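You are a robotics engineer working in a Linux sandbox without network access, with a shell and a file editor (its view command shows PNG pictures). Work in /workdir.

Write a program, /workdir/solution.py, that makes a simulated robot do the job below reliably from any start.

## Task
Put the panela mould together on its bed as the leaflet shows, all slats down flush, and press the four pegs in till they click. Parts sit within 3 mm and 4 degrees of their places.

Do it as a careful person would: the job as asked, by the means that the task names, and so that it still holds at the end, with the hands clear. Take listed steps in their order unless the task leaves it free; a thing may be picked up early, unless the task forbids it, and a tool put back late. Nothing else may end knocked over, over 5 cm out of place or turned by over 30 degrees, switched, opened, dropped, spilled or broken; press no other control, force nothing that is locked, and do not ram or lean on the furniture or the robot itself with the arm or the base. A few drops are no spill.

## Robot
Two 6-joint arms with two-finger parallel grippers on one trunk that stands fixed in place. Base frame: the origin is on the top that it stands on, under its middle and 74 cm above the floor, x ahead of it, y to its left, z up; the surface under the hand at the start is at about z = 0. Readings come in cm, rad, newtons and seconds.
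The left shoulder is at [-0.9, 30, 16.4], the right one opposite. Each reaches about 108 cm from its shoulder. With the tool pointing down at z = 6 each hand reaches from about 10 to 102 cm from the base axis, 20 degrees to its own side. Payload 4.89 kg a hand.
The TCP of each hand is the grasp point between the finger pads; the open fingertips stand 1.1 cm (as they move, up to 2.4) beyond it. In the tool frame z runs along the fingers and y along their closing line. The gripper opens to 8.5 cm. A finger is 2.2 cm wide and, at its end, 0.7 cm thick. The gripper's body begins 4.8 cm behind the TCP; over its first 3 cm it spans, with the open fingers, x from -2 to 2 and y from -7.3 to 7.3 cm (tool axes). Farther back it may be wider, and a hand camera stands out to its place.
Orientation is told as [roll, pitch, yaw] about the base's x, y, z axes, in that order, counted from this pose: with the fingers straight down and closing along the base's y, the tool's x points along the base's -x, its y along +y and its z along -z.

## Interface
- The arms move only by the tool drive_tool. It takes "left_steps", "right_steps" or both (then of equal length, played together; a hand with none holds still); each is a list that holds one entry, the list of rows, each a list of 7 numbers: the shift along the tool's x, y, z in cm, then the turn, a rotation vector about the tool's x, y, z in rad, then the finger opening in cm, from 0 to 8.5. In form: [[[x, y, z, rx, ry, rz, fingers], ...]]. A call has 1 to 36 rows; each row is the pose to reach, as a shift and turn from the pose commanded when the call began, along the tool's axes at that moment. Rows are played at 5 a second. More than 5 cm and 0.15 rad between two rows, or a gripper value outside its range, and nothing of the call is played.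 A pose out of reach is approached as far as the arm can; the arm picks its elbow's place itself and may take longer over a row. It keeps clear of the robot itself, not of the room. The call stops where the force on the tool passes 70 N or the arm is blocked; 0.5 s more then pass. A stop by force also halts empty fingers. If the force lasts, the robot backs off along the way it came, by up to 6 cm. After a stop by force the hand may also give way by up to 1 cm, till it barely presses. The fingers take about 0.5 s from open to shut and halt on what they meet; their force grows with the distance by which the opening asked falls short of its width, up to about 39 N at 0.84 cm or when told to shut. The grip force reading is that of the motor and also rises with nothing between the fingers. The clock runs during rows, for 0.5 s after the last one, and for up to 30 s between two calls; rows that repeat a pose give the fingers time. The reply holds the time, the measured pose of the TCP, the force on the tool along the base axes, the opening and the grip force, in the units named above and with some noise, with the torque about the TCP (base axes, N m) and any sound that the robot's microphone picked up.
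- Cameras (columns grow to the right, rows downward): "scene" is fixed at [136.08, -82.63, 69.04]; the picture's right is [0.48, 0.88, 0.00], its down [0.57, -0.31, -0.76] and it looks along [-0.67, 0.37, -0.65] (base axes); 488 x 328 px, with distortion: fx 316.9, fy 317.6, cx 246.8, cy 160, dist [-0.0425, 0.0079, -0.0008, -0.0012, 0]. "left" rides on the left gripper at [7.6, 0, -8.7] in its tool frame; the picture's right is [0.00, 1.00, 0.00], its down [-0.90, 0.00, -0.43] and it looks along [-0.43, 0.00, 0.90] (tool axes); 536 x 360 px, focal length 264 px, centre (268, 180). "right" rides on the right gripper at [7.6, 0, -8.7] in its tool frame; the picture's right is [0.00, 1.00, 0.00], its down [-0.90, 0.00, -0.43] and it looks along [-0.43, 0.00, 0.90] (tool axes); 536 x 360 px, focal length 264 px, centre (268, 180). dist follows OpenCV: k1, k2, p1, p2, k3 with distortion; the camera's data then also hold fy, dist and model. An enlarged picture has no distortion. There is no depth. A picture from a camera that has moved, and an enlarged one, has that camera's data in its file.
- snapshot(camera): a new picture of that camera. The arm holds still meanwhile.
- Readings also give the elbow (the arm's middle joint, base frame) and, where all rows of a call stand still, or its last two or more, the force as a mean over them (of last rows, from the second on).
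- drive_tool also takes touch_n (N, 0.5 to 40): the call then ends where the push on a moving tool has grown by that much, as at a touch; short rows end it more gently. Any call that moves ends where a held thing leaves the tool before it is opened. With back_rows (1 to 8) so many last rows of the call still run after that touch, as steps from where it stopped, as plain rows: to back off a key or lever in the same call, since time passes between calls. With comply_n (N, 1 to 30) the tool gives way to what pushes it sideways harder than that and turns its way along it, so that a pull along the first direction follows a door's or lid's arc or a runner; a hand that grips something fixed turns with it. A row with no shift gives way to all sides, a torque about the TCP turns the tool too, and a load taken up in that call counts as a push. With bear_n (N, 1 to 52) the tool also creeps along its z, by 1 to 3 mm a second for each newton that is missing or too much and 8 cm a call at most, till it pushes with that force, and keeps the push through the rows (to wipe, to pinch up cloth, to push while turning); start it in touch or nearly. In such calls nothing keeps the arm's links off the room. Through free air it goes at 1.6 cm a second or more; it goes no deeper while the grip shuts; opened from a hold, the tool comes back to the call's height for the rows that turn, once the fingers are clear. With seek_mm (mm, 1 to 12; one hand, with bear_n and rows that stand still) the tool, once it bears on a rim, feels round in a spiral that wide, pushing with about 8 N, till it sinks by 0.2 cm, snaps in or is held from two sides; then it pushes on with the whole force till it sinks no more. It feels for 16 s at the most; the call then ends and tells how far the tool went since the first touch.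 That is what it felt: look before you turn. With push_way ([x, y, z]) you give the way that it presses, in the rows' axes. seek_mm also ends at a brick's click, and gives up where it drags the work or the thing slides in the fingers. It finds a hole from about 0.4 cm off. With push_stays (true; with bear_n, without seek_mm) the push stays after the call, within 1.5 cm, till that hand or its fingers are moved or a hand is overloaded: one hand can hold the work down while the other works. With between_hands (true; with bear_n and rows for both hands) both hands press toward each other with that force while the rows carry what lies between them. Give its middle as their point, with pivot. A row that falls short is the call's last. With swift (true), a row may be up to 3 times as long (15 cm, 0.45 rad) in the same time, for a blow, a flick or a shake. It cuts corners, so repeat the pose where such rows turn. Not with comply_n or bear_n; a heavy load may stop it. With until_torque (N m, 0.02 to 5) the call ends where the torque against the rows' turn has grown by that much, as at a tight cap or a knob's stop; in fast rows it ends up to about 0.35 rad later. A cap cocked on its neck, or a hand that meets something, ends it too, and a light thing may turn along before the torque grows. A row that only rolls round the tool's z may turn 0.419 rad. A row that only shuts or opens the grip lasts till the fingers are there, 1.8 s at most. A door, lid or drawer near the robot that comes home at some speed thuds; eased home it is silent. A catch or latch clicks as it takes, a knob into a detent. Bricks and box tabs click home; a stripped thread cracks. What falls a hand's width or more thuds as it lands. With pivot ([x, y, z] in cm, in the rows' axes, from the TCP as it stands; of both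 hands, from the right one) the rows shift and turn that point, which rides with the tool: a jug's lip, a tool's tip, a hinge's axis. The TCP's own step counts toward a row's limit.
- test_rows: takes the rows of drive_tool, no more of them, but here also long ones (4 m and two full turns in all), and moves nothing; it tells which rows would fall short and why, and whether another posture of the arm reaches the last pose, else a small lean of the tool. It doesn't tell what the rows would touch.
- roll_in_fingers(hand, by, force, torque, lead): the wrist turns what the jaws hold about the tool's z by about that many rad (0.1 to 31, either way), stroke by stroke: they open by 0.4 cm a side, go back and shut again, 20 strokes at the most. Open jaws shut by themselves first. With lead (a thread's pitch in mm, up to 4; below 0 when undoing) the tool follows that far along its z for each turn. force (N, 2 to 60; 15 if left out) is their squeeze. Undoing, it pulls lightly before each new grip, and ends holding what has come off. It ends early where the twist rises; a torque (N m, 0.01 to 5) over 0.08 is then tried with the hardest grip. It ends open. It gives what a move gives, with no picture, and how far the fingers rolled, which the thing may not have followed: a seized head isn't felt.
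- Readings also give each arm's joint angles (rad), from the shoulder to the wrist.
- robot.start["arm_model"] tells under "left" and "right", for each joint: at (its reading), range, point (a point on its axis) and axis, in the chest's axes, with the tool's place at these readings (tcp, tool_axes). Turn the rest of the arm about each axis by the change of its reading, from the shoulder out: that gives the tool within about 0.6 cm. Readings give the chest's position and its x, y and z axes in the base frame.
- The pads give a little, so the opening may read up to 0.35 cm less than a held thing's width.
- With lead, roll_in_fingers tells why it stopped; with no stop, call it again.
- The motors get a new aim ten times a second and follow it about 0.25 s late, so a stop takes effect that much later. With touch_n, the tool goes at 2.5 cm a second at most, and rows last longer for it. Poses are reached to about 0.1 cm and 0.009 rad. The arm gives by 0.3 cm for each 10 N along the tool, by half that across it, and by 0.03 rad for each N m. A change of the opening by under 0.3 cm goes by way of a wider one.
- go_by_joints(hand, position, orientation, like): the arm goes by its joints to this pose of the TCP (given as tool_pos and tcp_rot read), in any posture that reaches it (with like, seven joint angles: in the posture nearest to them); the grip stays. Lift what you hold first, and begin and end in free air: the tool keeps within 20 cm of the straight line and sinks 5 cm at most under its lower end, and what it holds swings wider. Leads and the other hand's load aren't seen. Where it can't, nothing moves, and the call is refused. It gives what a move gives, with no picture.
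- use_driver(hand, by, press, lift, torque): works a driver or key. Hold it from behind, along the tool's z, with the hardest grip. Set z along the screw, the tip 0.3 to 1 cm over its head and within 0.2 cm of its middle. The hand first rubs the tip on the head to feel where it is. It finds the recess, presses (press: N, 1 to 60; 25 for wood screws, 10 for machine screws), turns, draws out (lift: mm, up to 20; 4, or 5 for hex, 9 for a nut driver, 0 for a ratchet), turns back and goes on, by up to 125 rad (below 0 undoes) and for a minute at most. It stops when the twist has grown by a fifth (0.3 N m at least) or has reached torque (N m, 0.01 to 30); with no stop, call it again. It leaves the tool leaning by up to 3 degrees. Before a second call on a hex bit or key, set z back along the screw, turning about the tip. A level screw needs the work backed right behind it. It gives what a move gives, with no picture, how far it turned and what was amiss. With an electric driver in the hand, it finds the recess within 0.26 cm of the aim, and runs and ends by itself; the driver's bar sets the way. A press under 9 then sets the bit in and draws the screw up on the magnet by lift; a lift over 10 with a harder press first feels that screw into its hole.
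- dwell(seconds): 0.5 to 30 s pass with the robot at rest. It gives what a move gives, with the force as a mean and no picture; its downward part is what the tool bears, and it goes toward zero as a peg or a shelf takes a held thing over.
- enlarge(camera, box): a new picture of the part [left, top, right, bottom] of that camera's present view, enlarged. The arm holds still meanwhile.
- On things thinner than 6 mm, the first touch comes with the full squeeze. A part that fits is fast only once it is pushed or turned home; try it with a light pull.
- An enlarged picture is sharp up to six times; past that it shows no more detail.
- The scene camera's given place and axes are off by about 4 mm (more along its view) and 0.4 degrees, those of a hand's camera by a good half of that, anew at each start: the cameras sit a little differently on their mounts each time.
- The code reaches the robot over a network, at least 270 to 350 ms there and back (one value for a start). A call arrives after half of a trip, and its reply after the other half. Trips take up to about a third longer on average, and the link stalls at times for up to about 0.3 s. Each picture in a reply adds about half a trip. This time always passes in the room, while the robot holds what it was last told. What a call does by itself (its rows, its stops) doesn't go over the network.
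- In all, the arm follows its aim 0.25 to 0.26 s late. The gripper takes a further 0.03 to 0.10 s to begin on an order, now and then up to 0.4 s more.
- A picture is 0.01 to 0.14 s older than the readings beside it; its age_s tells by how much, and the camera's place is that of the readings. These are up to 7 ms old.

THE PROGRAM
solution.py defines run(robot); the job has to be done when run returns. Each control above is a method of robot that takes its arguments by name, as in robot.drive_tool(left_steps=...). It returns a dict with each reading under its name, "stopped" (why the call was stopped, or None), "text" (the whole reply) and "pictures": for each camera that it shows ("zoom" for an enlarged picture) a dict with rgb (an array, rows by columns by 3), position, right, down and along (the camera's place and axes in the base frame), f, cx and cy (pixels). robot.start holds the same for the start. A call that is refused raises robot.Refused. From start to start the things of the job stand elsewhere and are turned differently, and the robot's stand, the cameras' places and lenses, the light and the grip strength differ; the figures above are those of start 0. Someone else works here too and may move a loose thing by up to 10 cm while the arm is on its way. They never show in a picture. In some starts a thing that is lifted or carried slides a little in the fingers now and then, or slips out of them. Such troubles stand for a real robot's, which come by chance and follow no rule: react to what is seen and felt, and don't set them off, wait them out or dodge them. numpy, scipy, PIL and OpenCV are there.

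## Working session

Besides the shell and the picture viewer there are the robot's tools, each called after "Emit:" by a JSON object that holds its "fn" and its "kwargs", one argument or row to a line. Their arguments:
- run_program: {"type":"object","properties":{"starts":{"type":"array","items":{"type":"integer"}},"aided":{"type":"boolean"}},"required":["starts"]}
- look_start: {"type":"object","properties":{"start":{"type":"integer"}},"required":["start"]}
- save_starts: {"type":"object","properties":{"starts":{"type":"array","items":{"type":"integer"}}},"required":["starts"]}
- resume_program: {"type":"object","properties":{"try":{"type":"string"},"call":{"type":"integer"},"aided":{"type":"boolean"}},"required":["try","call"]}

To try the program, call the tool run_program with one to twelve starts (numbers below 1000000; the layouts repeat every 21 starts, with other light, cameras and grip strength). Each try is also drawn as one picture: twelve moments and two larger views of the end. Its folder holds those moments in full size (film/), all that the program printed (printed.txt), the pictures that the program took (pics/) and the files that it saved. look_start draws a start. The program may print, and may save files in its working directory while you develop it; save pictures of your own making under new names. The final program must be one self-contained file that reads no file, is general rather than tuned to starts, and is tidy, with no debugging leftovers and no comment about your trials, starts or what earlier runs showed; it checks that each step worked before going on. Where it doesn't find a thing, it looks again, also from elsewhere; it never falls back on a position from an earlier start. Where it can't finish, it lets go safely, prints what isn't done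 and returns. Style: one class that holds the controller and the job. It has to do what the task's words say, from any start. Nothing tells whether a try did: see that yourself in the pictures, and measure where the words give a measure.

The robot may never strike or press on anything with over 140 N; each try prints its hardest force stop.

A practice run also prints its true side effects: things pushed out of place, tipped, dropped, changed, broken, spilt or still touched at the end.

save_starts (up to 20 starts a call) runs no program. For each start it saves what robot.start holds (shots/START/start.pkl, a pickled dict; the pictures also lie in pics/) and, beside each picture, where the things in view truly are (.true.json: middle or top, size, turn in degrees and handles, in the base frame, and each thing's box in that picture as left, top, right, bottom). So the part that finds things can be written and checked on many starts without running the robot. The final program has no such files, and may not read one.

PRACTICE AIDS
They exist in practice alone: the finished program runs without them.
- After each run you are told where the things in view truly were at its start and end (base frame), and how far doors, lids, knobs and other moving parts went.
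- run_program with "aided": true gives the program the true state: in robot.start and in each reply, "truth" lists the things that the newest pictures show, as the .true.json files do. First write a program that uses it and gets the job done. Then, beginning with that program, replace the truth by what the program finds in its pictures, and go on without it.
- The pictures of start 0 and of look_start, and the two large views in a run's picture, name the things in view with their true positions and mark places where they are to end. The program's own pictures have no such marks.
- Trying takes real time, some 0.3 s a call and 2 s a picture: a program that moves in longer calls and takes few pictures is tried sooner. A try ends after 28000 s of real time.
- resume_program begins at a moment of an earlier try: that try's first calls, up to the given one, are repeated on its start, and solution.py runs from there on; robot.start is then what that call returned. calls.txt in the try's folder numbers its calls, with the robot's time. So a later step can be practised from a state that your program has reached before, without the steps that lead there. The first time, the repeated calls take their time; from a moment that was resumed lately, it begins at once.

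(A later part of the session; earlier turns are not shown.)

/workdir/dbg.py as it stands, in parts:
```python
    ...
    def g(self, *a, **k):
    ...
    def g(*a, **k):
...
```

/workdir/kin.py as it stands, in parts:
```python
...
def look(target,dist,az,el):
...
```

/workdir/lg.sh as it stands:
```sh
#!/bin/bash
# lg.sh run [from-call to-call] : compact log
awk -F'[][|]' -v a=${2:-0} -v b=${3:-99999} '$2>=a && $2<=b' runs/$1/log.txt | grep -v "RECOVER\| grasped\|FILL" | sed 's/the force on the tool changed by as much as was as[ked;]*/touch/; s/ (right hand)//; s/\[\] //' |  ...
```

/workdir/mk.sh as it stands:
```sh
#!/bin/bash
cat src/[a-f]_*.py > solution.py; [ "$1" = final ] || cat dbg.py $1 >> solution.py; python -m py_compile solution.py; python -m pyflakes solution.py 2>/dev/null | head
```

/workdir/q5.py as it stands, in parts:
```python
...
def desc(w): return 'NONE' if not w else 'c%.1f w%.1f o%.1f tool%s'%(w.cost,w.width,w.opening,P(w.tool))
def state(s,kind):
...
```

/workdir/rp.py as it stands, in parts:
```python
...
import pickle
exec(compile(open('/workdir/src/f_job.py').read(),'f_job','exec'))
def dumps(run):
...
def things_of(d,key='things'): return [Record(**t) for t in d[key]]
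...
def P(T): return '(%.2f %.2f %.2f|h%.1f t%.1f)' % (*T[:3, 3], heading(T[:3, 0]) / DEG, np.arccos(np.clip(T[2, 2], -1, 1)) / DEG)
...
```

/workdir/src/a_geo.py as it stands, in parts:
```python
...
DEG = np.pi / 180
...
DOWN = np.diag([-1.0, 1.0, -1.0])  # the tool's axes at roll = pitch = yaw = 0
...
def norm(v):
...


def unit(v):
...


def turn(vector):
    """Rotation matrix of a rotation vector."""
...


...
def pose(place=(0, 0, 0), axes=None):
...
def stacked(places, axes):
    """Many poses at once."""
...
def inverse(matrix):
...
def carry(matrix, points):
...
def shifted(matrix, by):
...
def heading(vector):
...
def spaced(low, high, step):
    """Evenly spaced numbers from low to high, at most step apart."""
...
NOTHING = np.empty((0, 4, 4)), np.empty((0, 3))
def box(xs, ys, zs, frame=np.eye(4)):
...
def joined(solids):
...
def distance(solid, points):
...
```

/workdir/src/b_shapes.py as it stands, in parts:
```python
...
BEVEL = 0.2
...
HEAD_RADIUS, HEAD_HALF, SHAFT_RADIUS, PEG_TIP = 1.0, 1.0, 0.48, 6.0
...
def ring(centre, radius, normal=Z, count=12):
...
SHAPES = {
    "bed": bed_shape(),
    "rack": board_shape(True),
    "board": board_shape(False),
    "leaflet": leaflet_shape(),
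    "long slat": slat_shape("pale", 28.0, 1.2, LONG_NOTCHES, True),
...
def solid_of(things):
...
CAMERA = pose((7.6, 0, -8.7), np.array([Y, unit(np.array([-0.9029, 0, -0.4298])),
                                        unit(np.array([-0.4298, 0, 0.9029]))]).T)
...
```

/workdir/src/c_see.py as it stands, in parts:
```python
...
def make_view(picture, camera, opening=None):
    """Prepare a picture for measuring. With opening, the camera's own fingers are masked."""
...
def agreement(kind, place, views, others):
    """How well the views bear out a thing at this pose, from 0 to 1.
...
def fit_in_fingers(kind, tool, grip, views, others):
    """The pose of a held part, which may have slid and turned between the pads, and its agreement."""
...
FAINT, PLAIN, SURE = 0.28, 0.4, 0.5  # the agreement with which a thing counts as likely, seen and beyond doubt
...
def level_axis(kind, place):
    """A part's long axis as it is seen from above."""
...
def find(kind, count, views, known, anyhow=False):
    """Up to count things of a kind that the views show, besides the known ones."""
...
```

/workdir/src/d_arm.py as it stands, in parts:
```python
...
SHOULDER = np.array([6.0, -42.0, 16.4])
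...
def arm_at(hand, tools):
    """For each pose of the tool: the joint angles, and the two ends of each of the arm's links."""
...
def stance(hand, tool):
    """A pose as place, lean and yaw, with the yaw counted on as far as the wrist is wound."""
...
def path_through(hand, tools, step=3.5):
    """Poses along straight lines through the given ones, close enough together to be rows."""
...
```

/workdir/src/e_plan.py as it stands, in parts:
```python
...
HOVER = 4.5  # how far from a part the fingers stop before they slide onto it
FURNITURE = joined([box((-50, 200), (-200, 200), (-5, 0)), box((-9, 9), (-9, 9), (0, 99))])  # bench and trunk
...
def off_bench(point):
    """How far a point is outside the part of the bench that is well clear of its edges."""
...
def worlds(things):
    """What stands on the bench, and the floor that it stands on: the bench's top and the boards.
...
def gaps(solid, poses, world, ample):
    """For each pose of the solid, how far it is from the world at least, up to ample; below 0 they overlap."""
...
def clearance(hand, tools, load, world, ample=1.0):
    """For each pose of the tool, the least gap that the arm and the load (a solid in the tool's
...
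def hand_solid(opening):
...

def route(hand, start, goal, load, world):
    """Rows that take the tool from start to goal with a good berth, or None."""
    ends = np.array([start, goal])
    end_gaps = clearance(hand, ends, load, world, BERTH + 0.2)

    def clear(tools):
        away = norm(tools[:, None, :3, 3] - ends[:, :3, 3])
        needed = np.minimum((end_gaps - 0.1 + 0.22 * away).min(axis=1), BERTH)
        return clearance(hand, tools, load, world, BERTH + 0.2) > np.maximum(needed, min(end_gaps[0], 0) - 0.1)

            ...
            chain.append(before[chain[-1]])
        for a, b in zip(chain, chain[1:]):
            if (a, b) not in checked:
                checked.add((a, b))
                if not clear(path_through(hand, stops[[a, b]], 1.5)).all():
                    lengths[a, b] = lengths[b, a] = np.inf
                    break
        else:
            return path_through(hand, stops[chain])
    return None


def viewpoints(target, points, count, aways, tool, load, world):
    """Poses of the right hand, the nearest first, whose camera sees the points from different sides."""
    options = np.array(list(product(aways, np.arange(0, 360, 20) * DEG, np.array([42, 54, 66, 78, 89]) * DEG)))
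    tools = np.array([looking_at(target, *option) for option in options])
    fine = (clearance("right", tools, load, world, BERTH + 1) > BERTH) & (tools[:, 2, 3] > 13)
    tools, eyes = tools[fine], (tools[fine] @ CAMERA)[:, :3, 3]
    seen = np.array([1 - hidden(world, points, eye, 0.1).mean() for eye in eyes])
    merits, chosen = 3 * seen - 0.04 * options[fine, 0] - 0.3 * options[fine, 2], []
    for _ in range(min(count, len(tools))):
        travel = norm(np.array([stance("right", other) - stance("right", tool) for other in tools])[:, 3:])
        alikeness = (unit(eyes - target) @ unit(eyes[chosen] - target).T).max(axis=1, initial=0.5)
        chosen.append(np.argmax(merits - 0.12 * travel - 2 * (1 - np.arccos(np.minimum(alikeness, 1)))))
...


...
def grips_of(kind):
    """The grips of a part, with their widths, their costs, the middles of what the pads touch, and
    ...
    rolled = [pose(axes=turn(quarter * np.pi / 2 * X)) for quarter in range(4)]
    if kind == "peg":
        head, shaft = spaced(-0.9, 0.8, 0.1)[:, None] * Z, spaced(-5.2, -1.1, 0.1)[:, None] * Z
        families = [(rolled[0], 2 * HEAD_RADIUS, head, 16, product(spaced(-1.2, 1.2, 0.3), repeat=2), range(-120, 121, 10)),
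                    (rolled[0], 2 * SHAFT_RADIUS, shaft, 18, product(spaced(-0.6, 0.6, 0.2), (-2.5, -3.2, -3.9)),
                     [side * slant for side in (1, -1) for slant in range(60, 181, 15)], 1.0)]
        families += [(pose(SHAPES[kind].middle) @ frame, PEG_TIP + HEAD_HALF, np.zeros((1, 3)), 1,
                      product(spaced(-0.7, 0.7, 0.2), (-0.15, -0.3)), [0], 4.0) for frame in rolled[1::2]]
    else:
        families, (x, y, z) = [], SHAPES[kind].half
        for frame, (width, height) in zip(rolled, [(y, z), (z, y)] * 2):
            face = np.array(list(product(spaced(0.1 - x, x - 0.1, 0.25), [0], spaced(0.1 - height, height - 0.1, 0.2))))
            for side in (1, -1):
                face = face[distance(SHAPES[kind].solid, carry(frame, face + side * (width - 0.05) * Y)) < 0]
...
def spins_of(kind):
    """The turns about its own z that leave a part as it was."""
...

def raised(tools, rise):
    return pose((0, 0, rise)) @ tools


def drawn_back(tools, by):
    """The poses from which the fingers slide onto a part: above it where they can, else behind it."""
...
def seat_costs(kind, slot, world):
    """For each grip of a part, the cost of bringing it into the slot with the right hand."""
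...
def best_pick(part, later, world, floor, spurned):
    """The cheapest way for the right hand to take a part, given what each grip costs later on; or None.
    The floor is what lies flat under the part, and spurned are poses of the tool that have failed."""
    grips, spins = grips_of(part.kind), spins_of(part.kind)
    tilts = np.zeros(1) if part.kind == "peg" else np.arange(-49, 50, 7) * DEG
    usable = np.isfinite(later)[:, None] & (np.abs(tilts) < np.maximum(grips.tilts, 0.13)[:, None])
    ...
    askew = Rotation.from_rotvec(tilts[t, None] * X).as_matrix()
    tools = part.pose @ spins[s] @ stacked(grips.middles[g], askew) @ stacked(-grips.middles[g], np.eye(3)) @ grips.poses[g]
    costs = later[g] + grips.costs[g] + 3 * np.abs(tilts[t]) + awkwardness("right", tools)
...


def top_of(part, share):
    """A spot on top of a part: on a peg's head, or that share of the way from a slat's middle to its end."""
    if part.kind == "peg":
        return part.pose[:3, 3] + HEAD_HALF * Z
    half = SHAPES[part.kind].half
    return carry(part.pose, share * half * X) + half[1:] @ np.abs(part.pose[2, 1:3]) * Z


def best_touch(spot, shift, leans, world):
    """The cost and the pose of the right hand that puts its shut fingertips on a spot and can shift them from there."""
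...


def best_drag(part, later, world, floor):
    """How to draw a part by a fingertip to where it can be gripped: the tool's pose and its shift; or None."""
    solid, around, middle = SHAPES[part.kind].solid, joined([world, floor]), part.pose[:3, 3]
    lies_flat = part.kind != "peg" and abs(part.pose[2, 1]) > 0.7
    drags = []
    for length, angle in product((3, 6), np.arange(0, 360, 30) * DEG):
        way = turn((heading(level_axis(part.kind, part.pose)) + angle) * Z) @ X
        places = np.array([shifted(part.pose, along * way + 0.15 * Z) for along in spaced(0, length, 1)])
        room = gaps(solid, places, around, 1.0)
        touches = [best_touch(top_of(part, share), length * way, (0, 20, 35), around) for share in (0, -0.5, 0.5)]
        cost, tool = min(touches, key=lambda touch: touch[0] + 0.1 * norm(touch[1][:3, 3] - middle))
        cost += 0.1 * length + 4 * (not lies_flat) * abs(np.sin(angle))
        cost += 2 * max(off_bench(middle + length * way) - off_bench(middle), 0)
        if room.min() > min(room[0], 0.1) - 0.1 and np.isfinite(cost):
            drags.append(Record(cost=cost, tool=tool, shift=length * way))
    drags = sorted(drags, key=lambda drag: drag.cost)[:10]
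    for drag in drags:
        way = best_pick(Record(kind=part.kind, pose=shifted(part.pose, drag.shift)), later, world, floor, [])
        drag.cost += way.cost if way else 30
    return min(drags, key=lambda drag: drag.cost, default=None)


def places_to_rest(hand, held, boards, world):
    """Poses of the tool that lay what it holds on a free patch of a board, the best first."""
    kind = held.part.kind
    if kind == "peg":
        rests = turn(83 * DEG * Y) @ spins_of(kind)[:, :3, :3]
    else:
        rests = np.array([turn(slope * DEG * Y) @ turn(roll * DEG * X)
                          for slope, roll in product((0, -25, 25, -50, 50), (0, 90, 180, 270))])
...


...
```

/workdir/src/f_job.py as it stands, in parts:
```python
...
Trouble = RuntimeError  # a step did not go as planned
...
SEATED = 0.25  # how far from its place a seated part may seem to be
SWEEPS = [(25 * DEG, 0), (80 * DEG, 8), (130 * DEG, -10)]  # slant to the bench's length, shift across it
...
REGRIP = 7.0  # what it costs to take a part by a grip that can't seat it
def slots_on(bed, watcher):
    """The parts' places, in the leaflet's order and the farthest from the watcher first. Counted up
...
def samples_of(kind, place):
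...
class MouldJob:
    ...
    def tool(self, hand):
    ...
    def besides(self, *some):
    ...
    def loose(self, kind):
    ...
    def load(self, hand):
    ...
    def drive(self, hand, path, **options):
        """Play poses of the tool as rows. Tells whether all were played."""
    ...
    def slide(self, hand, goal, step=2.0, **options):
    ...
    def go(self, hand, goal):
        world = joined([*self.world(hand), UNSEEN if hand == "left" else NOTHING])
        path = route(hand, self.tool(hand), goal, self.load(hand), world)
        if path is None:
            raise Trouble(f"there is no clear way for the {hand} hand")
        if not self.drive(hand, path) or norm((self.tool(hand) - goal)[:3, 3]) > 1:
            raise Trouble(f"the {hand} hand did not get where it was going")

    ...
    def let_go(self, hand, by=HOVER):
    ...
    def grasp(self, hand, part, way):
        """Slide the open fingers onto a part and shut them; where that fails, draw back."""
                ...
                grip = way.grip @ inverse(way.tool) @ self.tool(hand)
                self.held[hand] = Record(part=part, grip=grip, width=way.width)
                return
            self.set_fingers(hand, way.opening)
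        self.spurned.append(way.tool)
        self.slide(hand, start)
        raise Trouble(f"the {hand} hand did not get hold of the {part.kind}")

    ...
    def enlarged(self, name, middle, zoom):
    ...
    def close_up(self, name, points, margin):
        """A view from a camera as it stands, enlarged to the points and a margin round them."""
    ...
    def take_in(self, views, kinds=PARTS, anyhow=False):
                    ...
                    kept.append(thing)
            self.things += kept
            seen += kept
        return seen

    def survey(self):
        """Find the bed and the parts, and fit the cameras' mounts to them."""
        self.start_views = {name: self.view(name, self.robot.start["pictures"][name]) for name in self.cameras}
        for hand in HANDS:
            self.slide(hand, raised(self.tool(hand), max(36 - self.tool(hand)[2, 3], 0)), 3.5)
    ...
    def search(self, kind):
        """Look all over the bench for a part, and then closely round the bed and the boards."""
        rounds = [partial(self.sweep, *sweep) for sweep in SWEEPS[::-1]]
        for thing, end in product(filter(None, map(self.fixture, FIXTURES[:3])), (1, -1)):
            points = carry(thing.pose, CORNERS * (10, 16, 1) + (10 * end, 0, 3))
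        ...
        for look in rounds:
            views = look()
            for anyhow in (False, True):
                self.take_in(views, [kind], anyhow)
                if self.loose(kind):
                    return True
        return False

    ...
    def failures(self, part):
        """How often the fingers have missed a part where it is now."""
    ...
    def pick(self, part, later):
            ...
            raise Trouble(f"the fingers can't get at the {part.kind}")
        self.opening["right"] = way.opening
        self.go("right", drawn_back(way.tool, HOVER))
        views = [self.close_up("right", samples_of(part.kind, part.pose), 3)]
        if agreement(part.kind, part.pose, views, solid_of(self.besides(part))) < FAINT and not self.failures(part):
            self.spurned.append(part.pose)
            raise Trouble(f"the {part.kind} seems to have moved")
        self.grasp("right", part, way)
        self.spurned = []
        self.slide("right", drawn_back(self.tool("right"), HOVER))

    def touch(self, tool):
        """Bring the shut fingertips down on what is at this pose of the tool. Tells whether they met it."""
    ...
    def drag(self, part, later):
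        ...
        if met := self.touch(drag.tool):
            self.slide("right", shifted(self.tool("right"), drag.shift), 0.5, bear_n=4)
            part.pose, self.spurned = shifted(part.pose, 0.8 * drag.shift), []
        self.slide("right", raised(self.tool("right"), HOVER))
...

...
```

View /workdir/v/m.png

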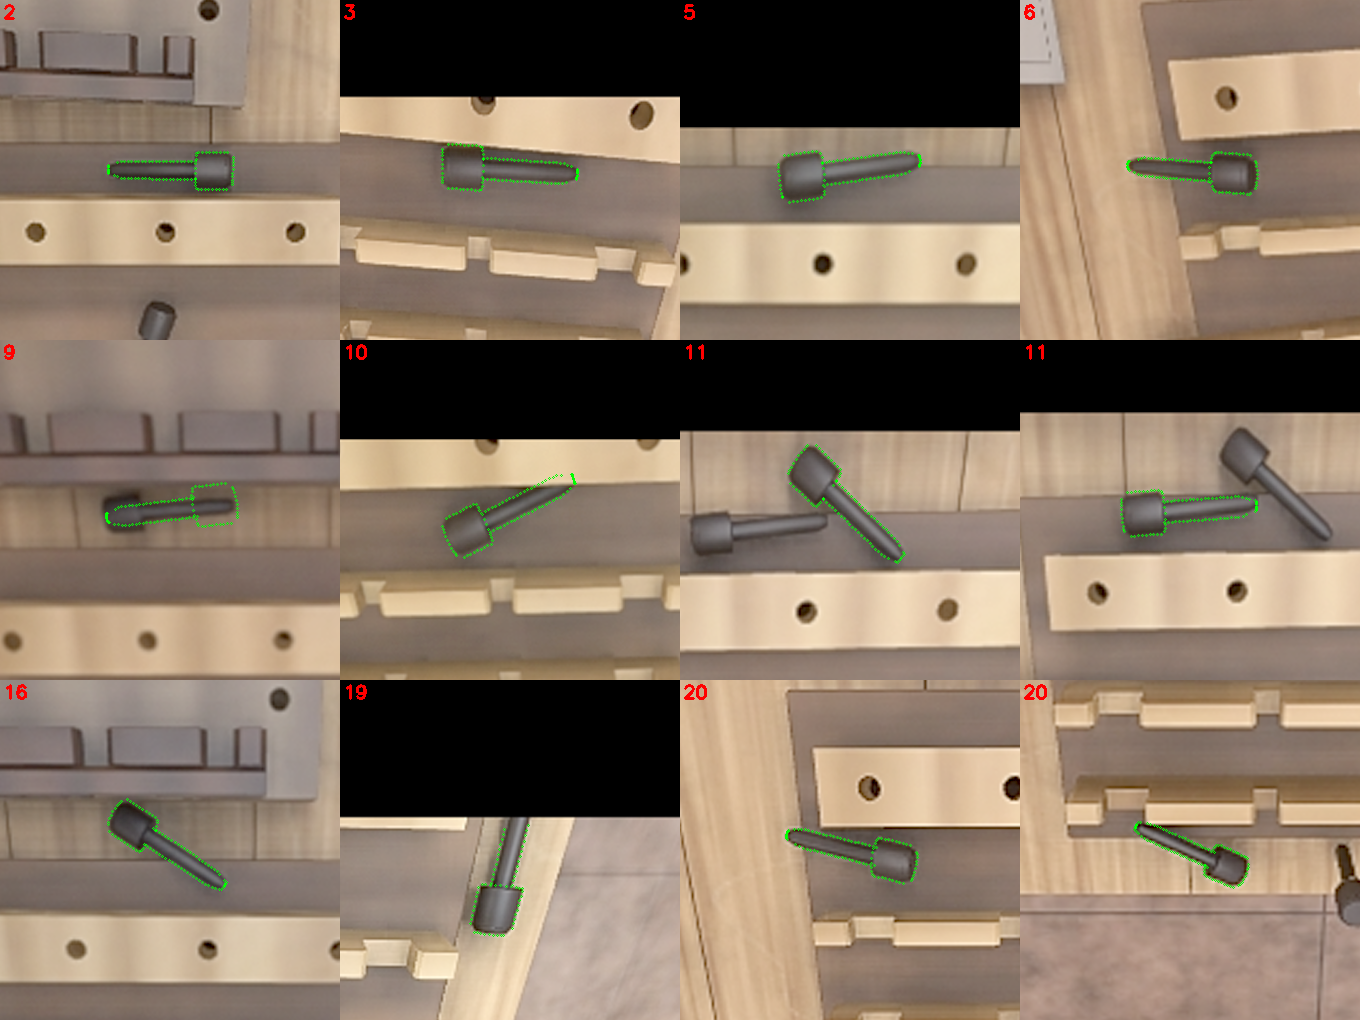

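```bash
cd /workdir && cp -r src src_bak1 && cat > q7.py <<'EOF'
from q5 import *
rng=np.random.default_rng(int(sys.argv[1]))
ang=np.arange(16)*np.pi/8
SK=np.array([(r*np.cos(a),r*np.sin(a),z) for a in ang for r,z in [(1,.8),(1,0),(1,-1),(.8,1)]+[(.48,z) for z in np.arange(-5.2,-1,.4)]+[(.25,-6)]])
def rest(xy,yaw,world):
    best=None
    for sl in np.arange(62,118,1.)*DEG:
        R=turn(yaw*Z)@turn(sl*Y); pts=SK@R.T+(*xy,0)
        zs=np.arange(.5,3.2,.04)
        d=distance(world,(pts[None]+zs[:,None,None]*Z).reshape(-1,3)).reshape(len(zs),-1).min(1)
        ok=np.flatnonzero(d>-.01)
        if len(ok):
            com=zs[ok[0]]-1.27*R[2,2]
            if best is None or com<best[0]: best=com,pose((*xy,zs[ok[0]]),R@turn(rng.uniform(0,6)*Z))
    return best and best[1]
if not os.path.exists('chan.pkl'):
    C=[]
    while len(C)<90:
        s=rng.integers(21); T,slots=state(s,'peg'); rack=[t for t in T if t.kind=='rack'][0]; bed=[t for t in T if t.kind=='bed'][0]
        W=joined([FURNITURE,solid_of([rack]),(SHAPES['bed'].solid[0][:1]*0+bed.pose@SHAPES['bed'].solid[0][:1],SHAPES['bed'].solid[1][:1]*(1,1,3))])
        xy=carry(rack.pose,(rng.uniform(-9,9),rng.uniform(11.35,16),0))[:2]; yaw=heading(rack.pose[:3,0])+rng.choice([0,np.pi])+rng.normal()*.45
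        p=rest(xy,yaw,W)
        if p is not None:
            y=carry(inverse(rack.pose),p[:3,3])[1]
            if not 13<y<13.9: C.append((s,p))
    pickle.dump(C,open('chan.pkl','wb'))
C=pickle.load(open('chan.pkl','rb')); cache_={}; res=[]
for i,(s,p) in enumerate(C):
    T,slots=state(s,'peg'); rack=[t for t in T if t.kind=='rack'][0]; bed=[t for t in T if t.kind=='bed'][0]
    if s not in cache_: cache_[s]=np.minimum(seat_costs('peg',slots[-1],joined(worlds([t for t in T if t.kind!='peg']))),REGRIP)
    W=worlds([t for t in T if t.kind!='peg']+[Record(kind='peg',pose=x.pose) for x in slots]); part=Record(kind='peg',pose=p)
    t0=time.time(); w=best_pick(part,cache_[s],*W,[]); res.append(w.width if w else 0)
    if not w:
        d=best_drag(part,cache_[s],*W) if len(sys.argv)>2 else None
        print(i,s,'head',carry(inverse(rack.pose),p[:3,3]).round(1),'tip',carry(inverse(rack.pose)@p,(0,0,-6)).round(1),'bed',distance(solid_of([bed]),carry(p,[(0,0,0),(0,0,-5.9)])).round(1),d and (round(d.cost,1),(d.shift@rack.pose[:3,:3]).round(1)),'%.1fs'%(time.time()-t0),flush=True)
print(np.unique(res,return_counts=True))
EOF
time python q7.py 0 | tail -50
```

```text
4 8 head [-1.  15.7  1.1] tip [ 4.6 13.8  0.5] bed [1.3 3.4] None 0.8s
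10 20 head [-2.5 12.9  2.1] tip [ 3.4 13.7  1. ] bed [2.9 2. ] None 1.2s
11 6 head [-4.6 14.   1.1] tip [-10.5  13.4   0.5] bed [2.2 2.8] None 0.8s
13 19 head [-5.4 15.7  1.1] tip [-11.2  14.3   0.5] bed [1.2 2.5] None 0.9s
14 0 head [ 4.7 11.9  2.3] tip [ 9.3 15.1  0.2] bed [4.8 1.6] None 0.8s
18 13 head [-3.7 14.   1.1] tip [-9.6 14.8  0.5] bed [1.3 0.5] None 0.8s
20 6 head [ 1.6 12.   2.3] tip [ 6.7 14.6  0.5] bed [4.3 1.6] None 0.9s
21 5 head [ 7.5 14.8  1.1] tip [ 1.5 15.4  0.5] bed [1.3 0.7] None 0.7s
23 10 head [-7.4 14.8  1.1] tip [-13.3  13.9   0.5] bed [1.3 2.4] None 0.9s
31 15 head [-3.8 15.   1.1] tip [-9.7 16.   0.5] bed [1.7 0.5] None 1.0s
33 14 head [-5.6 11.8  2.3] tip [-10.6  14.7   0.5] bed [4.3 1.3] None 1.2s
34 12 head [ 8.  11.9  2.1] tip [ 2.1 10.9  1.5] bed [6.2 7.1] None 0.7s
40 16 head [-0.3 12.3  2.1] tip [ 5.5 11.   1.5] bed [3.7 5. ] None 0.9s
41 15 head [-0.1 15.   1.1] tip [-6.  16.2  0.5] bed [2.  0.5] None 0.9s
43 19 head [ 0.3 12.4  2.3] tip [-4.8 14.9  0.2] bed [4.5 2.1] None 1.1s
45 15 head [ 3.7 15.5  1.7] tip [-2.  16.6  0.3] bed [1.6 0.3] None 1.4s
50 6 head [-8.6 14.   1. ] tip [-14.5  14.8   0.9] bed [2.2 1.4] None 1.0s
52 19 head [-0.7 14.9  1.1] tip [ 5.  13.4  0.5] bed [2.  3.6] None 0.9s
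55 2 head [-6.9 12.3  2.1] tip [-1.1 10.8  1.5] bed [3.  4.3] None 1.0s
60 20 head [ 4.4 12.7  2.3] tip [ 9.9 14.   0.2] bed [2.9 1.4] None 1.1s
62 1 head [-6.9 15.7  1.1] tip [-1.3 13.7  0.5] bed [1.4 3.1] None 1.1s
63 6 head [ 8.3 14.4  1.1] tip [14.2 13.4  0.5] bed [1.9 7. ] None 0.9s
66 18 head [ 4.4 14.7  1.1] tip [-1.5 15.1  0.5] bed [1.3 0.9] None 0.8s
69 20 head [-1.1 14.7  1.1] tip [ 4.8 13.4  0.5] bed [1.1 2.2] None 0.8s
71 1 head [-3.5 12.3  2.3] tip [-8.4 15.   0.2] bed [4.7 2.2] None 1.0s
72 18 head [-4.9 14.1  1.1] tip [-10.8  15.4   0.5] bed [1.9 0.6] None 0.9s
74 7 head [ 5.4 11.7  2.2] tip [ 0.2 14.4  0.8] bed [3.1 0.3] None 0.8s
76 11 head [ 6.1 15.6  1.1] tip [ 0.2 16.3  0.5] bed [2.4 1.5] None 0.8s
77 2 head [ 4.  11.7  2.1] tip [10.  10.9  1.5] bed [3.3 4.5] None 0.8s
78 18 head [-1.8 12.   2.3] tip [ 2.4 15.7  0.2] bed [4.  0.3] None 1.0s
82 19 head [-8.4 15.7  1.1] tip [-14.3  14.6   0.5] bed [1.2 2.1] None 1.1s
84 9 head [-3.4 11.5  2.1] tip [-9.3 11.   1.5] bed [4.5 5. ] None 0.9s
87 14 head [-6.3 14.2  1.1] tip [-0.3 14.7  0.5] bed [1.9 1.4] None 0.7s
(array([0.  , 0.96, 2.  , 7.  ]), array([33, 18, 12, 27]))
real	3m39.919s
user	2m41.833s
sys	0m33.652s
```

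```bash
cd /workdir && python - <<'EOF'
s=open('src/e_plan.py').read()
old=s[s.index('    if kind == "peg":\n        head, shaft'):s.index('    else:\n        families, (x, y, z)')]
new='''    if kind == "peg":
        head, shaft = spaced(-0.9, 0.8, 0.1)[:, None] * Z, spaced(-5.2, -1.1, 0.1)[:, None] * Z
        families = [(rolled[0], 2 * HEAD_RADIUS, head, 16, product(spaced(-1.2, 1.2, 0.3), repeat=2),
                     range(-120, 121, 10)),
                    (rolled[0], 2 * SHAFT_RADIUS, shaft, 18, product(spaced(-0.6, 0.6, 0.2), spaced(-4.9, -2.5, 0.6)),
                     [side * slant for side in (1, -1) for slant in range(60, 181, 15)], 1.0)]
        ends = np.array([*ring(HEAD_HALF * Z, HEAD_RADIUS - BEVEL)[:, 0], *[-PEG_TIP * Z] * 12])
        for frame, skew, pitch in product(rolled[1::2], range(-18, 19, 6), range(-14, 15, 7)):
            frame = pose(SHAPES[kind].middle, turn(skew * DEG * frame[:3, 2]) @ turn(pitch * DEG * X)) @ frame
            families.append((frame, PEG_TIP + HEAD_HALF + 0.1, carry(inverse(frame), ends), 28,
                             product(spaced(-1.2, 1.2, 0.2), spaced(-1.05, 0.3, 0.15)), [0], 3 + abs(skew) / 12))
'''
s=s.replace(old,new)
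s=s.replace('''def raised(tools, rise):''','''def squared(kind, place):
    """A part's pose; a peg's is spun so that its y is level."""
    if kind != "peg":
        return place
    return pose(place[:3, 3], turn(heading(place[:3, 2]) * Z) @ turn(np.arccos(min(place[2, 2], 1)) * Y))


def raised(tools, rise):''')
s=s.replace('''    grips, spins = grips_of(part.kind), spins_of(part.kind)
    tilts =''','''    grips, spins = grips_of(part.kind), squared(part.kind, part.pose) @ spins_of(part.kind)
    tilts =''')
s=s.replace("    tools = part.pose @ spins[s] @ stacked(","    tools = spins[s] @ stacked(")
open('src/e_plan.py','w').write(s)
EOF
python -c "
from rp import *
t=time.time();g=grips_of('peg');print(np.unique(g.widths,return_counts=True),time.time()-t)"
time python q7.py 0 | tail -50
```

```text
(array([0.96, 2.  , 7.1 ]), array([ 288,  702, 1980])) 0.5750839710235596
11 6 head [-4.6 14.   1.1] tip [-10.5  13.4   0.5] bed [2.2 2.8] None 2.4s
14 0 head [ 4.7 11.9  2.3] tip [ 9.3 15.1  0.2] bed [4.8 1.6] None 1.9s
18 13 head [-3.7 14.   1.1] tip [-9.6 14.8  0.5] bed [1.3 0.5] None 3.0s
21 5 head [ 7.5 14.8  1.1] tip [ 1.5 15.4  0.5] bed [1.3 0.7] None 3.0s
23 10 head [-7.4 14.8  1.1] tip [-13.3  13.9   0.5] bed [1.3 2.4] None 2.5s
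31 15 head [-3.8 15.   1.1] tip [-9.7 16.   0.5] bed [1.7 0.5] None 3.3s
33 14 head [-5.6 11.8  2.3] tip [-10.6  14.7   0.5] bed [4.3 1.3] None 3.0s
41 15 head [-0.1 15.   1.1] tip [-6.  16.2  0.5] bed [2.  0.5] None 3.0s
43 19 head [ 0.3 12.4  2.3] tip [-4.8 14.9  0.2] bed [4.5 2.1] None 2.9s
45 15 head [ 3.7 15.5  1.7] tip [-2.  16.6  0.3] bed [1.6 0.3] None 2.9s
49 12 head [ 1.5 12.3  2.3] tip [ 6.3 15.2  0.2] bed [5.6 2.8] None 2.1s
60 20 head [ 4.4 12.7  2.3] tip [ 9.9 14.   0.2] bed [2.9 1.4] None 2.5s
66 18 head [ 4.4 14.7  1.1] tip [-1.5 15.1  0.5] bed [1.3 0.9] None 2.8s
69 20 head [-1.1 14.7  1.1] tip [ 4.8 13.4  0.5] bed [1.1 2.2] None 2.6s
71 1 head [-3.5 12.3  2.3] tip [-8.4 15.   0.2] bed [4.7 2.2] None 2.8s
74 7 head [ 5.4 11.7  2.2] tip [ 0.2 14.4  0.8] bed [3.1 0.3] None 3.0s
78 18 head [-1.8 12.   2.3] tip [ 2.4 15.7  0.2] bed [4.  0.3] None 2.1s
87 14 head [-6.3 14.2  1.1] tip [-0.3 14.7  0.5] bed [1.9 1.4] None 2.5s
(array([0.  , 0.96, 2.  , 7.1 ]), array([18, 18, 12, 42]))
real	3m26.446s
user	3m4.046s
sys	0m5.092s
```

```bash
cd /workdir && python - <<'EOF'
s=open('src/e_plan.py').read()
old=s[s.index('def top_of('):s.index('def best_touch(')]
new='''def top_of(part, share):
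    """A spot on top of a part, that share of the way from the middle of a peg's head or of a slat to its end."""
    if part.kind == "peg":
        return part.pose[:3, 3] + HEAD_HALF * Z + share * HEAD_RADIUS * np.cross(Z, part.pose[:3, 2])
    half = SHAPES[part.kind].half
    return carry(part.pose, share * half * X) + half[1:] @ np.abs(part.pose[2, 1:3]) * Z


'''
s=s.replace(old,new)
old=s[s.index('def best_drag('):s.index('def places_to_rest(')]
new='''def best_drag(part, later, world, floor):
    """How to draw a part by a fingertip to where it can be gripped: the tool's pose and its shift; or None."""
    around, middle = joined([world, floor]), part.pose[:3, 3]
    drawn = box(*[(-0.6, 0.6)] * 3) if part.kind == "peg" else SHAPES[part.kind].solid  # a peg's shaft will follow
    lies_flat = part.kind != "peg" and abs(part.pose[2, 1]) > 0.7
    drags = []
    for length, angle in product((3, 6, 10, 15), np.arange(0, 360, 10) * DEG):
        shift = length * turn((heading(level_axis(part.kind, part.pose)) + angle) * Z) @ X
        room = gaps(drawn, np.array([shifted(part.pose, share * shift + 0.15 * Z) for share in spaced(0, 1, 1 / length)]),
                    around, 1.0)
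        if room.min() > min(room[0], 0.1) - 0.1:
            cost = 0.3 * length + 6 * (not lies_flat) * abs(np.sin(angle))
            drags.append(Record(shift=shift, cost=cost + 2 * max(off_bench(middle + shift) - off_bench(middle), 0)))
    best, tried = Record(cost=np.inf), []
    for drag in sorted(drags, key=lambda drag: drag.cost):
        if drag.cost + 6 > best.cost or len(tried) > 20:
            break
        if all(norm(drag.shift - shift) > 2 for shift in tried):
            touches = [best_touch(top_of(part, share), drag.shift, (0, 20, 35), around) for share in (0, -0.5, 0.5)]
            cost, drag.tool = min(touches, key=lambda touch: touch[0] + 0.3 * norm(touch[1][:3, 3] - middle))
            if drag.cost + cost < best.cost:
                tried.append(drag.shift)
                way = best_pick(Record(kind=part.kind, pose=shifted(part.pose, drag.shift)), later, world, floor, [])
                drag.cost += cost + (way.cost if way else 30)
                best = min(best, drag, key=lambda drag: drag.cost)
    return best if np.isfinite(best.cost) else None


'''
s=s.replace(old,new)
open('src/e_plan.py','w').write(s)
s=open('q7.py').read()
s=s.replace("for i,(s,p) in enumerate(C):","for i,(s,p) in enumerate(C):\n    if len(sys.argv)>2 and i not in (11,14,18,21,23,31,33,41,43,45,49,60,66,69,71,74,78,87): continue")
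open('q7.py','w').write(s)
EOF
time python q7.py 0 1 | tail -50
```

```text
11 6 head [-4.6 14.   1.1] tip [-10.5  13.4   0.5] bed [2.2 2.8] (np.float64(14.3), array([3. , 0.3, 0. ])) 13.6s
14 0 head [ 4.7 11.9  2.3] tip [ 9.3 15.1  0.2] bed [4.8 1.6] (np.float64(9.3), array([2.4, 1.8, 0. ])) 5.0s
18 13 head [-3.7 14.   1.1] tip [-9.6 14.8  0.5] bed [1.3 0.5] (np.float64(15.0), array([-15. ,  -0.7,   0. ])) 17.0s
21 5 head [ 7.5 14.8  1.1] tip [ 1.5 15.4  0.5] bed [1.3 0.7] (np.float64(15.6), array([ 3. , -0.3,  0. ])) 13.3s
23 10 head [-7.4 14.8  1.1] tip [-13.3  13.9   0.5] bed [1.3 2.4] (np.float64(17.4), array([ 3. , -0.1,  0. ])) 13.5s
31 15 head [-3.8 15.   1.1] tip [-9.7 16.   0.5] bed [1.7 0.5] (np.float64(14.0), array([-10. ,  -0.1,   0. ])) 21.0s
33 14 head [-5.6 11.8  2.3] tip [-10.6  14.7   0.5] bed [4.3 1.3] (np.float64(7.5), array([-9.4,  3.5,  0. ])) 12.0s
41 15 head [-0.1 15.   1.1] tip [-6.  16.2  0.5] bed [2.  0.5] (np.float64(19.3), array([-10. ,   0.2,   0. ])) 19.5s
43 19 head [ 0.3 12.4  2.3] tip [-4.8 14.9  0.2] bed [4.5 2.1] (np.float64(4.5), array([-2.7,  1.3,  0. ])) 3.5s
45 15 head [ 3.7 15.5  1.7] tip [-2.  16.6  0.3] bed [1.6 0.3] (np.float64(11.1), array([-5.6, -2. ,  0. ])) 13.4s
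49 12 head [ 1.5 12.3  2.3] tip [ 6.3 15.2  0.2] bed [5.6 2.8] (np.float64(8.6), array([2.6, 1.6, 0. ])) 9.2s
60 20 head [ 4.4 12.7  2.3] tip [ 9.9 14.   0.2] bed [2.9 1.4] (np.float64(12.2), array([-14.9,   1.7,   0. ])) 18.6s
66 18 head [ 4.4 14.7  1.1] tip [-1.5 15.1  0.5] bed [1.3 0.9] (np.float64(17.6), array([-9.9, -1.1,  0. ])) 15.2s
69 20 head [-1.1 14.7  1.1] tip [ 4.8 13.4  0.5] bed [1.1 2.2] (np.float64(15.0), array([-15. ,   0.6,   0. ])) 16.3s
71 1 head [-3.5 12.3  2.3] tip [-8.4 15.   0.2] bed [4.7 2.2] (np.float64(4.6), array([-2.6,  1.4,  0. ])) 3.8s
74 7 head [ 5.4 11.7  2.2] tip [ 0.2 14.4  0.8] bed [3.1 0.3] (np.float64(16.7), array([2.2, 2. , 0. ])) 18.1s
78 18 head [-1.8 12.   2.3] tip [ 2.4 15.7  0.2] bed [4.  0.3] (np.float64(14.4), array([-2.6,  1.4,  0. ])) 20.7s
87 14 head [-6.3 14.2  1.1] tip [-0.3 14.7  0.5] bed [1.9 1.4] (np.float64(13.9), array([-10. ,   0.9,   0. ])) 15.0s
(array([0]), array([18]))
real	4m15.790s
user	3m57.987s
sys	0m6.100s
```

```bash
cd /workdir && ./lg.sh 016_start2 95 260 170 | head -60
```

```text
[97|237|87]  let_go right (62.73 -40.06 4.93|h-47.3 t0.1)
[102|240|89]  look_into #8 long True lrs score 0.70 misfit 0.06 [-0.02 -0.02  0.  ] [-0.91  0.03 -0.08]
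[110|257|93]  take_in #9 4  long(91.79 -70.29 2.73|h-149.9 t0.2)0.73 peg(86.58 -55.67 2.04|h138.1 t83.4)0.71 [1, 2, 2, 4]
[110|257|96]   !! go there is no clear way for the right hand 
[118|273|100]  take_in #10 4  long(91.79 -70.29 2.75|h-149.9 t0.2)0.74 peg(86.59 -55.68 2.02|h95.1 t83.8)0.72 [1, 2, 2, 4]
[118|273|103]   !! go there is no clear way for the right hand 
[126|291|107]  take_in #11 4  long(91.79 -70.29 2.73|h-149.9 t0.3)0.73 peg(86.60 -55.67 2.04|h139.6 t83.5)0.73 [1, 2, 2, 4]
[126|291|110]   !! go there is no clear way for the right hand 
[134|308|114]  take_in #12 4  long(91.79 -70.28 2.73|h-149.9 t0.1)0.75 peg(86.59 -55.67 2.03|h166.6 t83.5)0.72 [1, 2, 2, 4]
[134|308|117]   !! go there is no clear way for the right hand 
[142|325|121]  take_in #13 4  long(91.79 -70.29 2.73|h-149.9 t0.2)0.72 peg(86.58 -55.67 2.02|h162.7 t83.7)0.69 [1, 2, 2, 4]
[142|325|124]   !! go there is no clear way for the right hand 
[150|342|129]  take_in #14 4  long(91.78 -70.29 2.74|h-149.9 t0.1)0.74 peg(86.59 -55.67 2.02|h172.0 t83.7)0.71 [1, 2, 2, 4]
[150|342|132]   !! go there is no clear way for the right hand 
[158|360|136]  take_in #15 4  long(91.80 -70.29 2.73|h-149.9 t0.3)0.73 peg(86.59 -55.68 2.02|h-177.9 t83.6)0.72 [1, 2, 2, 4]
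[158|360|140]   !! go there is no clear way for the right hand 
[166|378|144]  take_in #16 4  long(91.78 -70.30 2.73|h-149.9 t0.2)0.73 peg(86.58 -55.69 2.02|h-171.7 t83.5)0.72 [1, 2, 2, 4]
[166|378|148]   !! go there is no clear way for the right hand 
[174|395|151]  take_in #17 4  long(91.78 -70.30 2.73|h-149.9 t0.2)0.74 peg(86.59 -55.69 2.02|h-169.1 t83.6)0.72 [1, 2, 2, 4]
[174|395|154]   !! go there is no clear way for the right hand 
[182|411|157]  take_in #18 4  long(91.79 -70.29 2.73|h-149.9 t0.1)0.75 peg(86.59 -55.67 2.04|h-170.7 t83.5)0.72 [1, 2, 2, 4]
[182|411|161]   !! go there is no clear way for the right hand 
[190|428|164]  take_in #19 4  long(91.79 -70.30 2.73|h-149.9 t0.2)0.73 peg(86.60 -55.69 2.02|h-165.4 t83.5)0.72 [1, 2, 2, 4]
[190|428|168]   !! go there is no clear way for the right hand 
[198|445|172]  take_in #20 4  long(91.79 -70.29 2.76|h-150.0 t0.1)0.74 peg(76.13 -64.70 2.00|h105.7 t83.9)0.75 peg(86.59 -55.70 2.01|h-163.8 t83.6)0.77 [1, 2, 2, 4]
[200|454|173]  grasp right (91.81 -69.09 4.98|h19.9 t135.8) w1.2 o4.2 cost5.8 grip (-0.62 0.00 2.62|h180.0 t165.0)
[212|470|177]   in hand #21 ['l', 'r', 's'] score 0.72 slid [ 0.2  -0.02  0.32] [-0.21  0.91 -0.37]
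[219|478|179]   in hand #22 ['l', 'r', 's'] score 0.70 slid [ 0.   -0.05 -0.02] [ 0.    0.03 -0.07]
[222|490|180]  let_go right (67.29 -35.88 4.93|h-47.0 t0.0)
[227|493|182]  look_into #23 long True lrs score 0.76 misfit 0.06 [ 0.02  0.04 -0.  ] [-0.57  0.01  0.02]
[235|515|187]  take_in #24 4  cros(58.32 -17.36 2.78|h-131.8 t0.1)0.81 [0, 2, 2, 4]
[237|522|187]  grasp right (60.21 -15.24 4.58|h-131.8 t179.9) w1.2 o3.2 cost0.4 grip (2.84 0.00 1.80|h180.0 t180.0)
[248|534|191]   in hand #25 ['l', 'r', 's'] score 0.77 slid [ 0.04  0.02 -0.08] [-0.03  0.04  0.1 ]
[251|546|191]    stop stopped in row 6: the force on the tool changed by as muc (67.35 -40.76 6.70|h-137.0 t179.8) [0.3, -0.3, 0.2] 1.22
[251|546|191]  let_go right (65.18 -42.69 4.99|h43.1 t0.2)
[256|549|192]  look_into #26 cros True lrs score 0.84 misfit 0.08 [-0.05 -0.04 -0.02] [0.84 0.06 0.08]
```

```bash
cd /workdir && cat > q8.py <<'EOF'
from q5 import *
D=dumps('016_start2');T=things_of(D[9]); part=min([t for t in T if t.kind=='long slat'],key=lambda t:norm(t.pose[:2,3]-(91.8,-70.3)))
world,floor=worlds([t for t in T if t is not part]); bed=[t for t in T if t.kind=='bed'][0]
slot=[s for s in slots_on(bed.pose,np.array([30,30,0])) if s.kind==part.kind][-1]
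later=seat_costs(part.kind,slot,joined(worlds([t for t in T if t is not part])))
w=best_pick(part,np.minimum(later,7),world,floor,[]); print(desc(w))
goal=drawn_back(w.tool,HOVER); W=joined([world,floor,solid_of([part])]); load=hand_solid(w.opening)
start=D[9]['views'][2]['given']@inverse(CAMERA)
print(P(start),P(goal),arm_at('right',np.array([start,goal]))[0],clearance('right',np.array([start,goal]),load,W,3.))
print(route('right',start,goal,load,W) is not None)
leaf=solid_of([t for t in T if t.kind=='leaflet'])
for pull in (0,4,9,22):
    L=[]
    for rise in (0,2,4,9,16):
        t=shifted(goal,rise*Z+pull*unit((SHOULDER-goal[:3,3])*(1,1,0))); L.append((clearance('right',t[None],load,W,3.)[0],clearance('right',t[None],load,leaf,3.)[0]))
    print(pull,np.array(L).round(1).tolist())
EOF
python q8.py
```

```text
c5.8 w1.2 o4.2 tool(91.81 -69.08 4.96|h19.9 t135.7)
(80.58 -59.79 21.29|h140.2 t157.5) (90.30 -66.46 8.29|h19.9 t135.7) [[-0.369  0.518  1.4    2.291  1.698  0.303]
 [-0.258  1.021  0.986  2.373  2.268  2.326]] [3.    1.325]
False
0 [[1.3, 1.3], [1.4, 1.4], [1.6, 1.6], [1.8, 1.8], [2.0, 2.0]]
4 [[1.8, 1.8], [2.0, 2.0], [2.1, 2.1], [2.3, 2.3], [2.7, 2.7]]
9 [[2.1, 2.4], [2.5, 2.5], [2.7, 2.7], [3.0, 3.0], [3.0, 3.0]]
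22 [[-0.1, 3.0], [1.5, 3.0], [3.0, 3.0], [3.0, 3.0], [3.0, 3.0]]
```

```bash
cd /workdir && cat >> q8.py <<'EOF'
import inspect as I
src=open('src/e_plan.py').read(); src=src[src.index('def route('):src.index('def viewpoints(')]
exec(src.replace('< 400','< 4000').replace('return path_through(hand, stops[chain])','print(len(stops),len(checked),[P(x) for x in stops[chain]]); return path_through(hand, stops[chain])'))
t0=time.time();print(route('right',start,goal,load,W) is not None,time.time()-t0)
EOF
python q8.py | tail -2
```

```text
22 [[-0.1, 3.0], [1.5, 3.0], [3.0, 3.0], [3.0, 3.0], [3.0, 3.0]]
False 1.4075267314910889
```

```bash
cd /workdir && cat >> q8.py <<'EOF'
print(stance('right',start),stance('right',goal))
for rise,pull in ((16,9),(26,22),(16,22)):
    sh=rise*Z+pull*unit((SHOULDER-goal[:3,3])*(1,1,0))
    for name,a,b in (('down',shifted(goal,sh),goal),('turn',pose(goal[:3,3]+sh,start[:3,:3]),shifted(goal,sh))):
        p=path_through('right',[a,b],1.5); print(rise,pull,name,clearance('right',p,load,W,3.).round(1))
EOF
python q8.py | tail -7
```

```text
[ 80.576 -59.79   21.285  -0.255  -0.299  -0.696] [ 90.298 -66.464   8.289  -0.765  -0.112  -2.718]
16 9 down [3.  3.  2.9 2.8 2.6 2.4 2.3 2.1 2.  1.8 1.7 1.5 1.3]
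16 9 turn [2.2 2.3 2.4 2.5 2.6 2.7 2.8 2.9 2.9 3.  3.  3.  3.  3.  3.  3.  3.  3.  3.  3. ]
26 22 down [3.  3.  3.  3.  3.  3.  3.  3.  3.  3.  3.  3.  3.  3.  2.8 2.6 2.5 2.3 2.1 1.9 1.7 1.5 1.3]
26 22 turn [3. 3. 3. 3. 3. 3. 3. 3. 3. 3. 3. 3. 3. 3. 3. 3. 3. 3. 3. 3.]
16 22 down [3.  3.  3.  3.  3.  3.  3.  3.  3.  3.  2.9 2.7 2.5 2.3 2.1 1.9 1.7 1.5 1.3]
16 22 turn [3. 3. 3. 3. 3. 3. 3. 3. 3. 3. 3. 3. 3. 3. 3. 3. 3. 3. 3. 3.]
```

```bash
cd /workdir && python - <<'EOF'
s=open('src/e_plan.py').read()
s=s.replace('''def route(hand, start, goal, load, world):
    """Rows that take the tool from start to goal with a good berth, or None."""''','''def route(hand, start, goal, load, world, flare):
    """Rows that take the tool from start to goal, or None. From the gaps at its ends
    the way has to widen by flare for each cm, till it has a good berth."""''')
s=s.replace("end_gaps - 0.1 + 0.22 * away","end_gaps - 0.1 + flare * away")
open('src/e_plan.py','w').write(s)
s=open('src/f_job.py').read()
s=s.replace('''        path = route(hand, self.tool(hand), goal, self.load(hand), world)
        if path is None:
            raise Trouble(f"there is no clear way for the {hand} hand")
''','''        for flare in (0.22, 0.08, 0.02):
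            path = route(hand, self.tool(hand), goal, self.load(hand), world, flare)
            if path is not None:
                break
        else:
            raise Trouble(f"there is no clear way for the {hand} hand")
''')
s=s.replace('''        self.opening["right"] = way.opening
        self.go("right", drawn_back(way.tool, HOVER))
        views = [self.close_up("right", samples_of(part.kind, part.pose), 3)]
        if agreement(part.kind, part.pose, views, solid_of(self.besides(part))) < FAINT and not self.failures(part):
            self.spurned.append(part.pose)
            raise Trouble(f"the {part.kind} seems to have moved")
        self.grasp("right", part, way)
        self.spurned = []
''','''        self.spurned.append(way.tool)  # till it has worked
        self.opening["right"] = way.opening
        self.go("right", drawn_back(way.tool, HOVER))
        views = [self.close_up(name, samples_of(part.kind, part.pose), 3) for name in ("right", "scene")]
        if agreement(part.kind, part.pose, views, solid_of(self.besides(part))) < FAINT and self.failures(part) < 2:
            raise Trouble(f"the {part.kind} seems to have moved")
        self.grasp("right", part, way)
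        self.spurned = []
''')
s=s.replace('''        self.spurned.append(way.tool)
        self.slide(hand, start)
''','''        self.slide(hand, start)
''')
s=s.replace('''            self.slide("right", shifted(self.tool("right"), drag.shift), 0.5, bear_n=4)
''','''            pressing = raised(self.tool("right"), -0.22)
            self.drive("right", [pressing, *path_through("right", [pressing, shifted(pressing, drag.shift)], 0.5)],
                       touch_n=16)
''')
open('src/f_job.py','w').write(s)
EOF
./lg.sh 016_start3 215 245 170
```

```text
[218|467|136]  look_into #21 cros True lrs score 0.87 misfit 0.11 [ 0.09 -0.04 -0.03] [ 0.25 -0.09  0.01]
[226|488|141]  take_in #22 4  end (41.02 -22.38 2.75|h43.5 t0.1)0.83 [0, 0, 2, 4]
[229|501|141]   !! pick the end beam seems to have moved 
[238|522|145]  take_in #23 4  end (27.75 -2.31 2.43|h172.9 t4.5)0.83 [0, 0, 2, 4]
[240|529|146]  grasp right (24.81 -1.81 4.93|h172.9 t175.5) w2.2 o4.2 cost1.5 grip (-2.82 0.00 2.68|h180.0 t180.0)
```

```bash
cd /workdir && python - <<'EOF'
s=open('src/f_job.py').read()
s=s.replace('''            self.things += kept
            seen += kept
        return seen
''','''            self.things += kept
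            seen += kept
        for slot, part in product(self.slots, seen):
            if not slot.part and slot.kind == part.kind and norm((part.pose - slot.pose)[:3, 3]) < 2 * SEATED:
                if part.pose[2, 2] > 0.99 and (slot.kind == "peg" or abs(part.pose[:3, 0] @ slot.pose[:3, 0]) > 0.99):
                    slot.part = part
        return [part for part in seen if any(part is one for one in self.loose(part.kind))]
''')
s=s.replace('''        self.grasp("right", part, way)
        self.spurned = []
''','''        self.grasp("right", part, way)
''')
s=s.replace('''                self.held[hand] = Record(part=part, grip=grip, width=way.width)
''','''                self.held[hand], self.spurned = Record(part=part, grip=grip, width=way.width), []
''')
s=s.replace('''        self.grasp("right", part, way)
        self.let_go("left", 7)
''','''        self.spurned.append(way.tool)
        self.grasp("right", part, way)
        self.let_go("left", 7)
''')
s=s.replace('''                if self.loose(kind):
                    return True
''','''                if sum(thing.kind == kind for thing in self.things) > known:
                    return True
''')
s=s.replace('''        rounds = [partial(self.sweep, *sweep) for sweep in SWEEPS[::-1]]
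''','''        known = sum(thing.kind == kind for thing in self.things)
        rounds = [partial(self.sweep, *sweep) for sweep in SWEEPS[::-1]]
''')
s=s.replace('''            views = look()
''','''            views = look() + [self.enlarged("scene", self.start_views["scene"].centre, 1.05)]
''')
open('src/f_job.py','w').write(s)
EOF
cat > q9.py <<'EOF'
from q5 import *
D=dumps('016_start2');T=things_of(D[45]);V=views('016_start2',D[45],D)
B=[]
for v in V[:2]:
    p=pic(v); p['rgb']=np.full_like(v.rgb,120); B.append(make_view(p,v.camera,8.5))
for k in SHAPES:
    for a in (False,True):
        print(k,a,len(find(k,1,B,[],a)),end='; ')
print(viewpoints(np.array([300.,0,0]),np.zeros((3,3)),3,(22,),pose((40,-40,30),DOWN),hand_solid(8.5),FURNITURE).shape)
far=Record(kind='peg',pose=pose((300,0,1))); print(best_pick(far,np.zeros(len(grips_of('peg').costs)),*worlds(T),[]))
far=Record(kind='end beam',pose=pose((300,0,1))); print(best_drag(far,np.zeros(len(grips_of('end beam').costs)),*worlds(T)))
print(fit_in_fingers('peg',pose((40,-40,30),DOWN),grips_of('peg').poses[0],[],NOTHING)[1])
EOF
python q9.py; grep -h "look_into.* peg" runs/016_start[345]/log.txt runs/014_start0/log.txt | tail -40 | awk '{print $5,$8,$10,$11,$12,$13,$14}' | tr '\n' ';'
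```

```text
bed False 0; bed True 0; rack False 0; rack True 0; board False 0; board True 0; leaflet False 0; leaflet True 0; long slat False 0; long slat True 0; cross slat False 0; cross slat True 0; end beam False 0; end beam True 0; peg False 0; peg True 0; (0, 4, 4)
None
None
0.3535533905932738
False 0.71 2.59 [0.05 0. 2.59] [-0.01;False 0.68 2.43 [ 0.1 -0.02 2.42];False 0.65 2.42 [-0. -0.01 2.42] [;False 0.68 2.48 [-0.03 0.04 2.48] [-0.43;True 0.72 0.07 [0.02 0.04 0.02] [0.11;True 0.71 0.08 [0.06 0.02 0. ];True 0.69 0.07 [-0.06 0.03 0.01] [-0.54;True 0.69 0.16 [-0.05 -0.02 -0.04] [0.29;False 0.66 2.47 [ 0.01 -0.04 2.47];False 0.65 2.53 [-0.06 0.06 2.53] [-0.15;False 0.71 2.31 [-0. -0.04 2.29] [;False 0.61 2.48 [-0.04 0.05 2.48] [-1.02;True 0.73 0.13 [ 0.02 -0.05 -0.02];True 0.67 0.18 [-0.02 -0.01 -0.03] [-0.8;True 0.68 0.09 [-0.01 -0.01 -0.02] [-0.02;True 0.70 0.17 [-0.05 0.03 -0.02] [-1.58;False 0.67 2.50 [-0. -0.04 2.5 ];False 0.65 2.51 [ 0.07 -0.06 2.51];False 0.71 2.38 [ 0.05 -0.09 2.37];False 0.70 2.53 [-0.05 0.01 2.53] [;True 0.68 0.08 [-0. -0.01 0.01] [0.3;True 0.71 0.06 [ 0.03 -0.02 0.02];True 0.71 0.03 [-0.02 -0.02 0.01] [;True 0.72 0.11 [-0.01 -0.03 -0.07] [;
```

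```bash
cd /workdir && ./mk.sh
```

```text
(no output)
```

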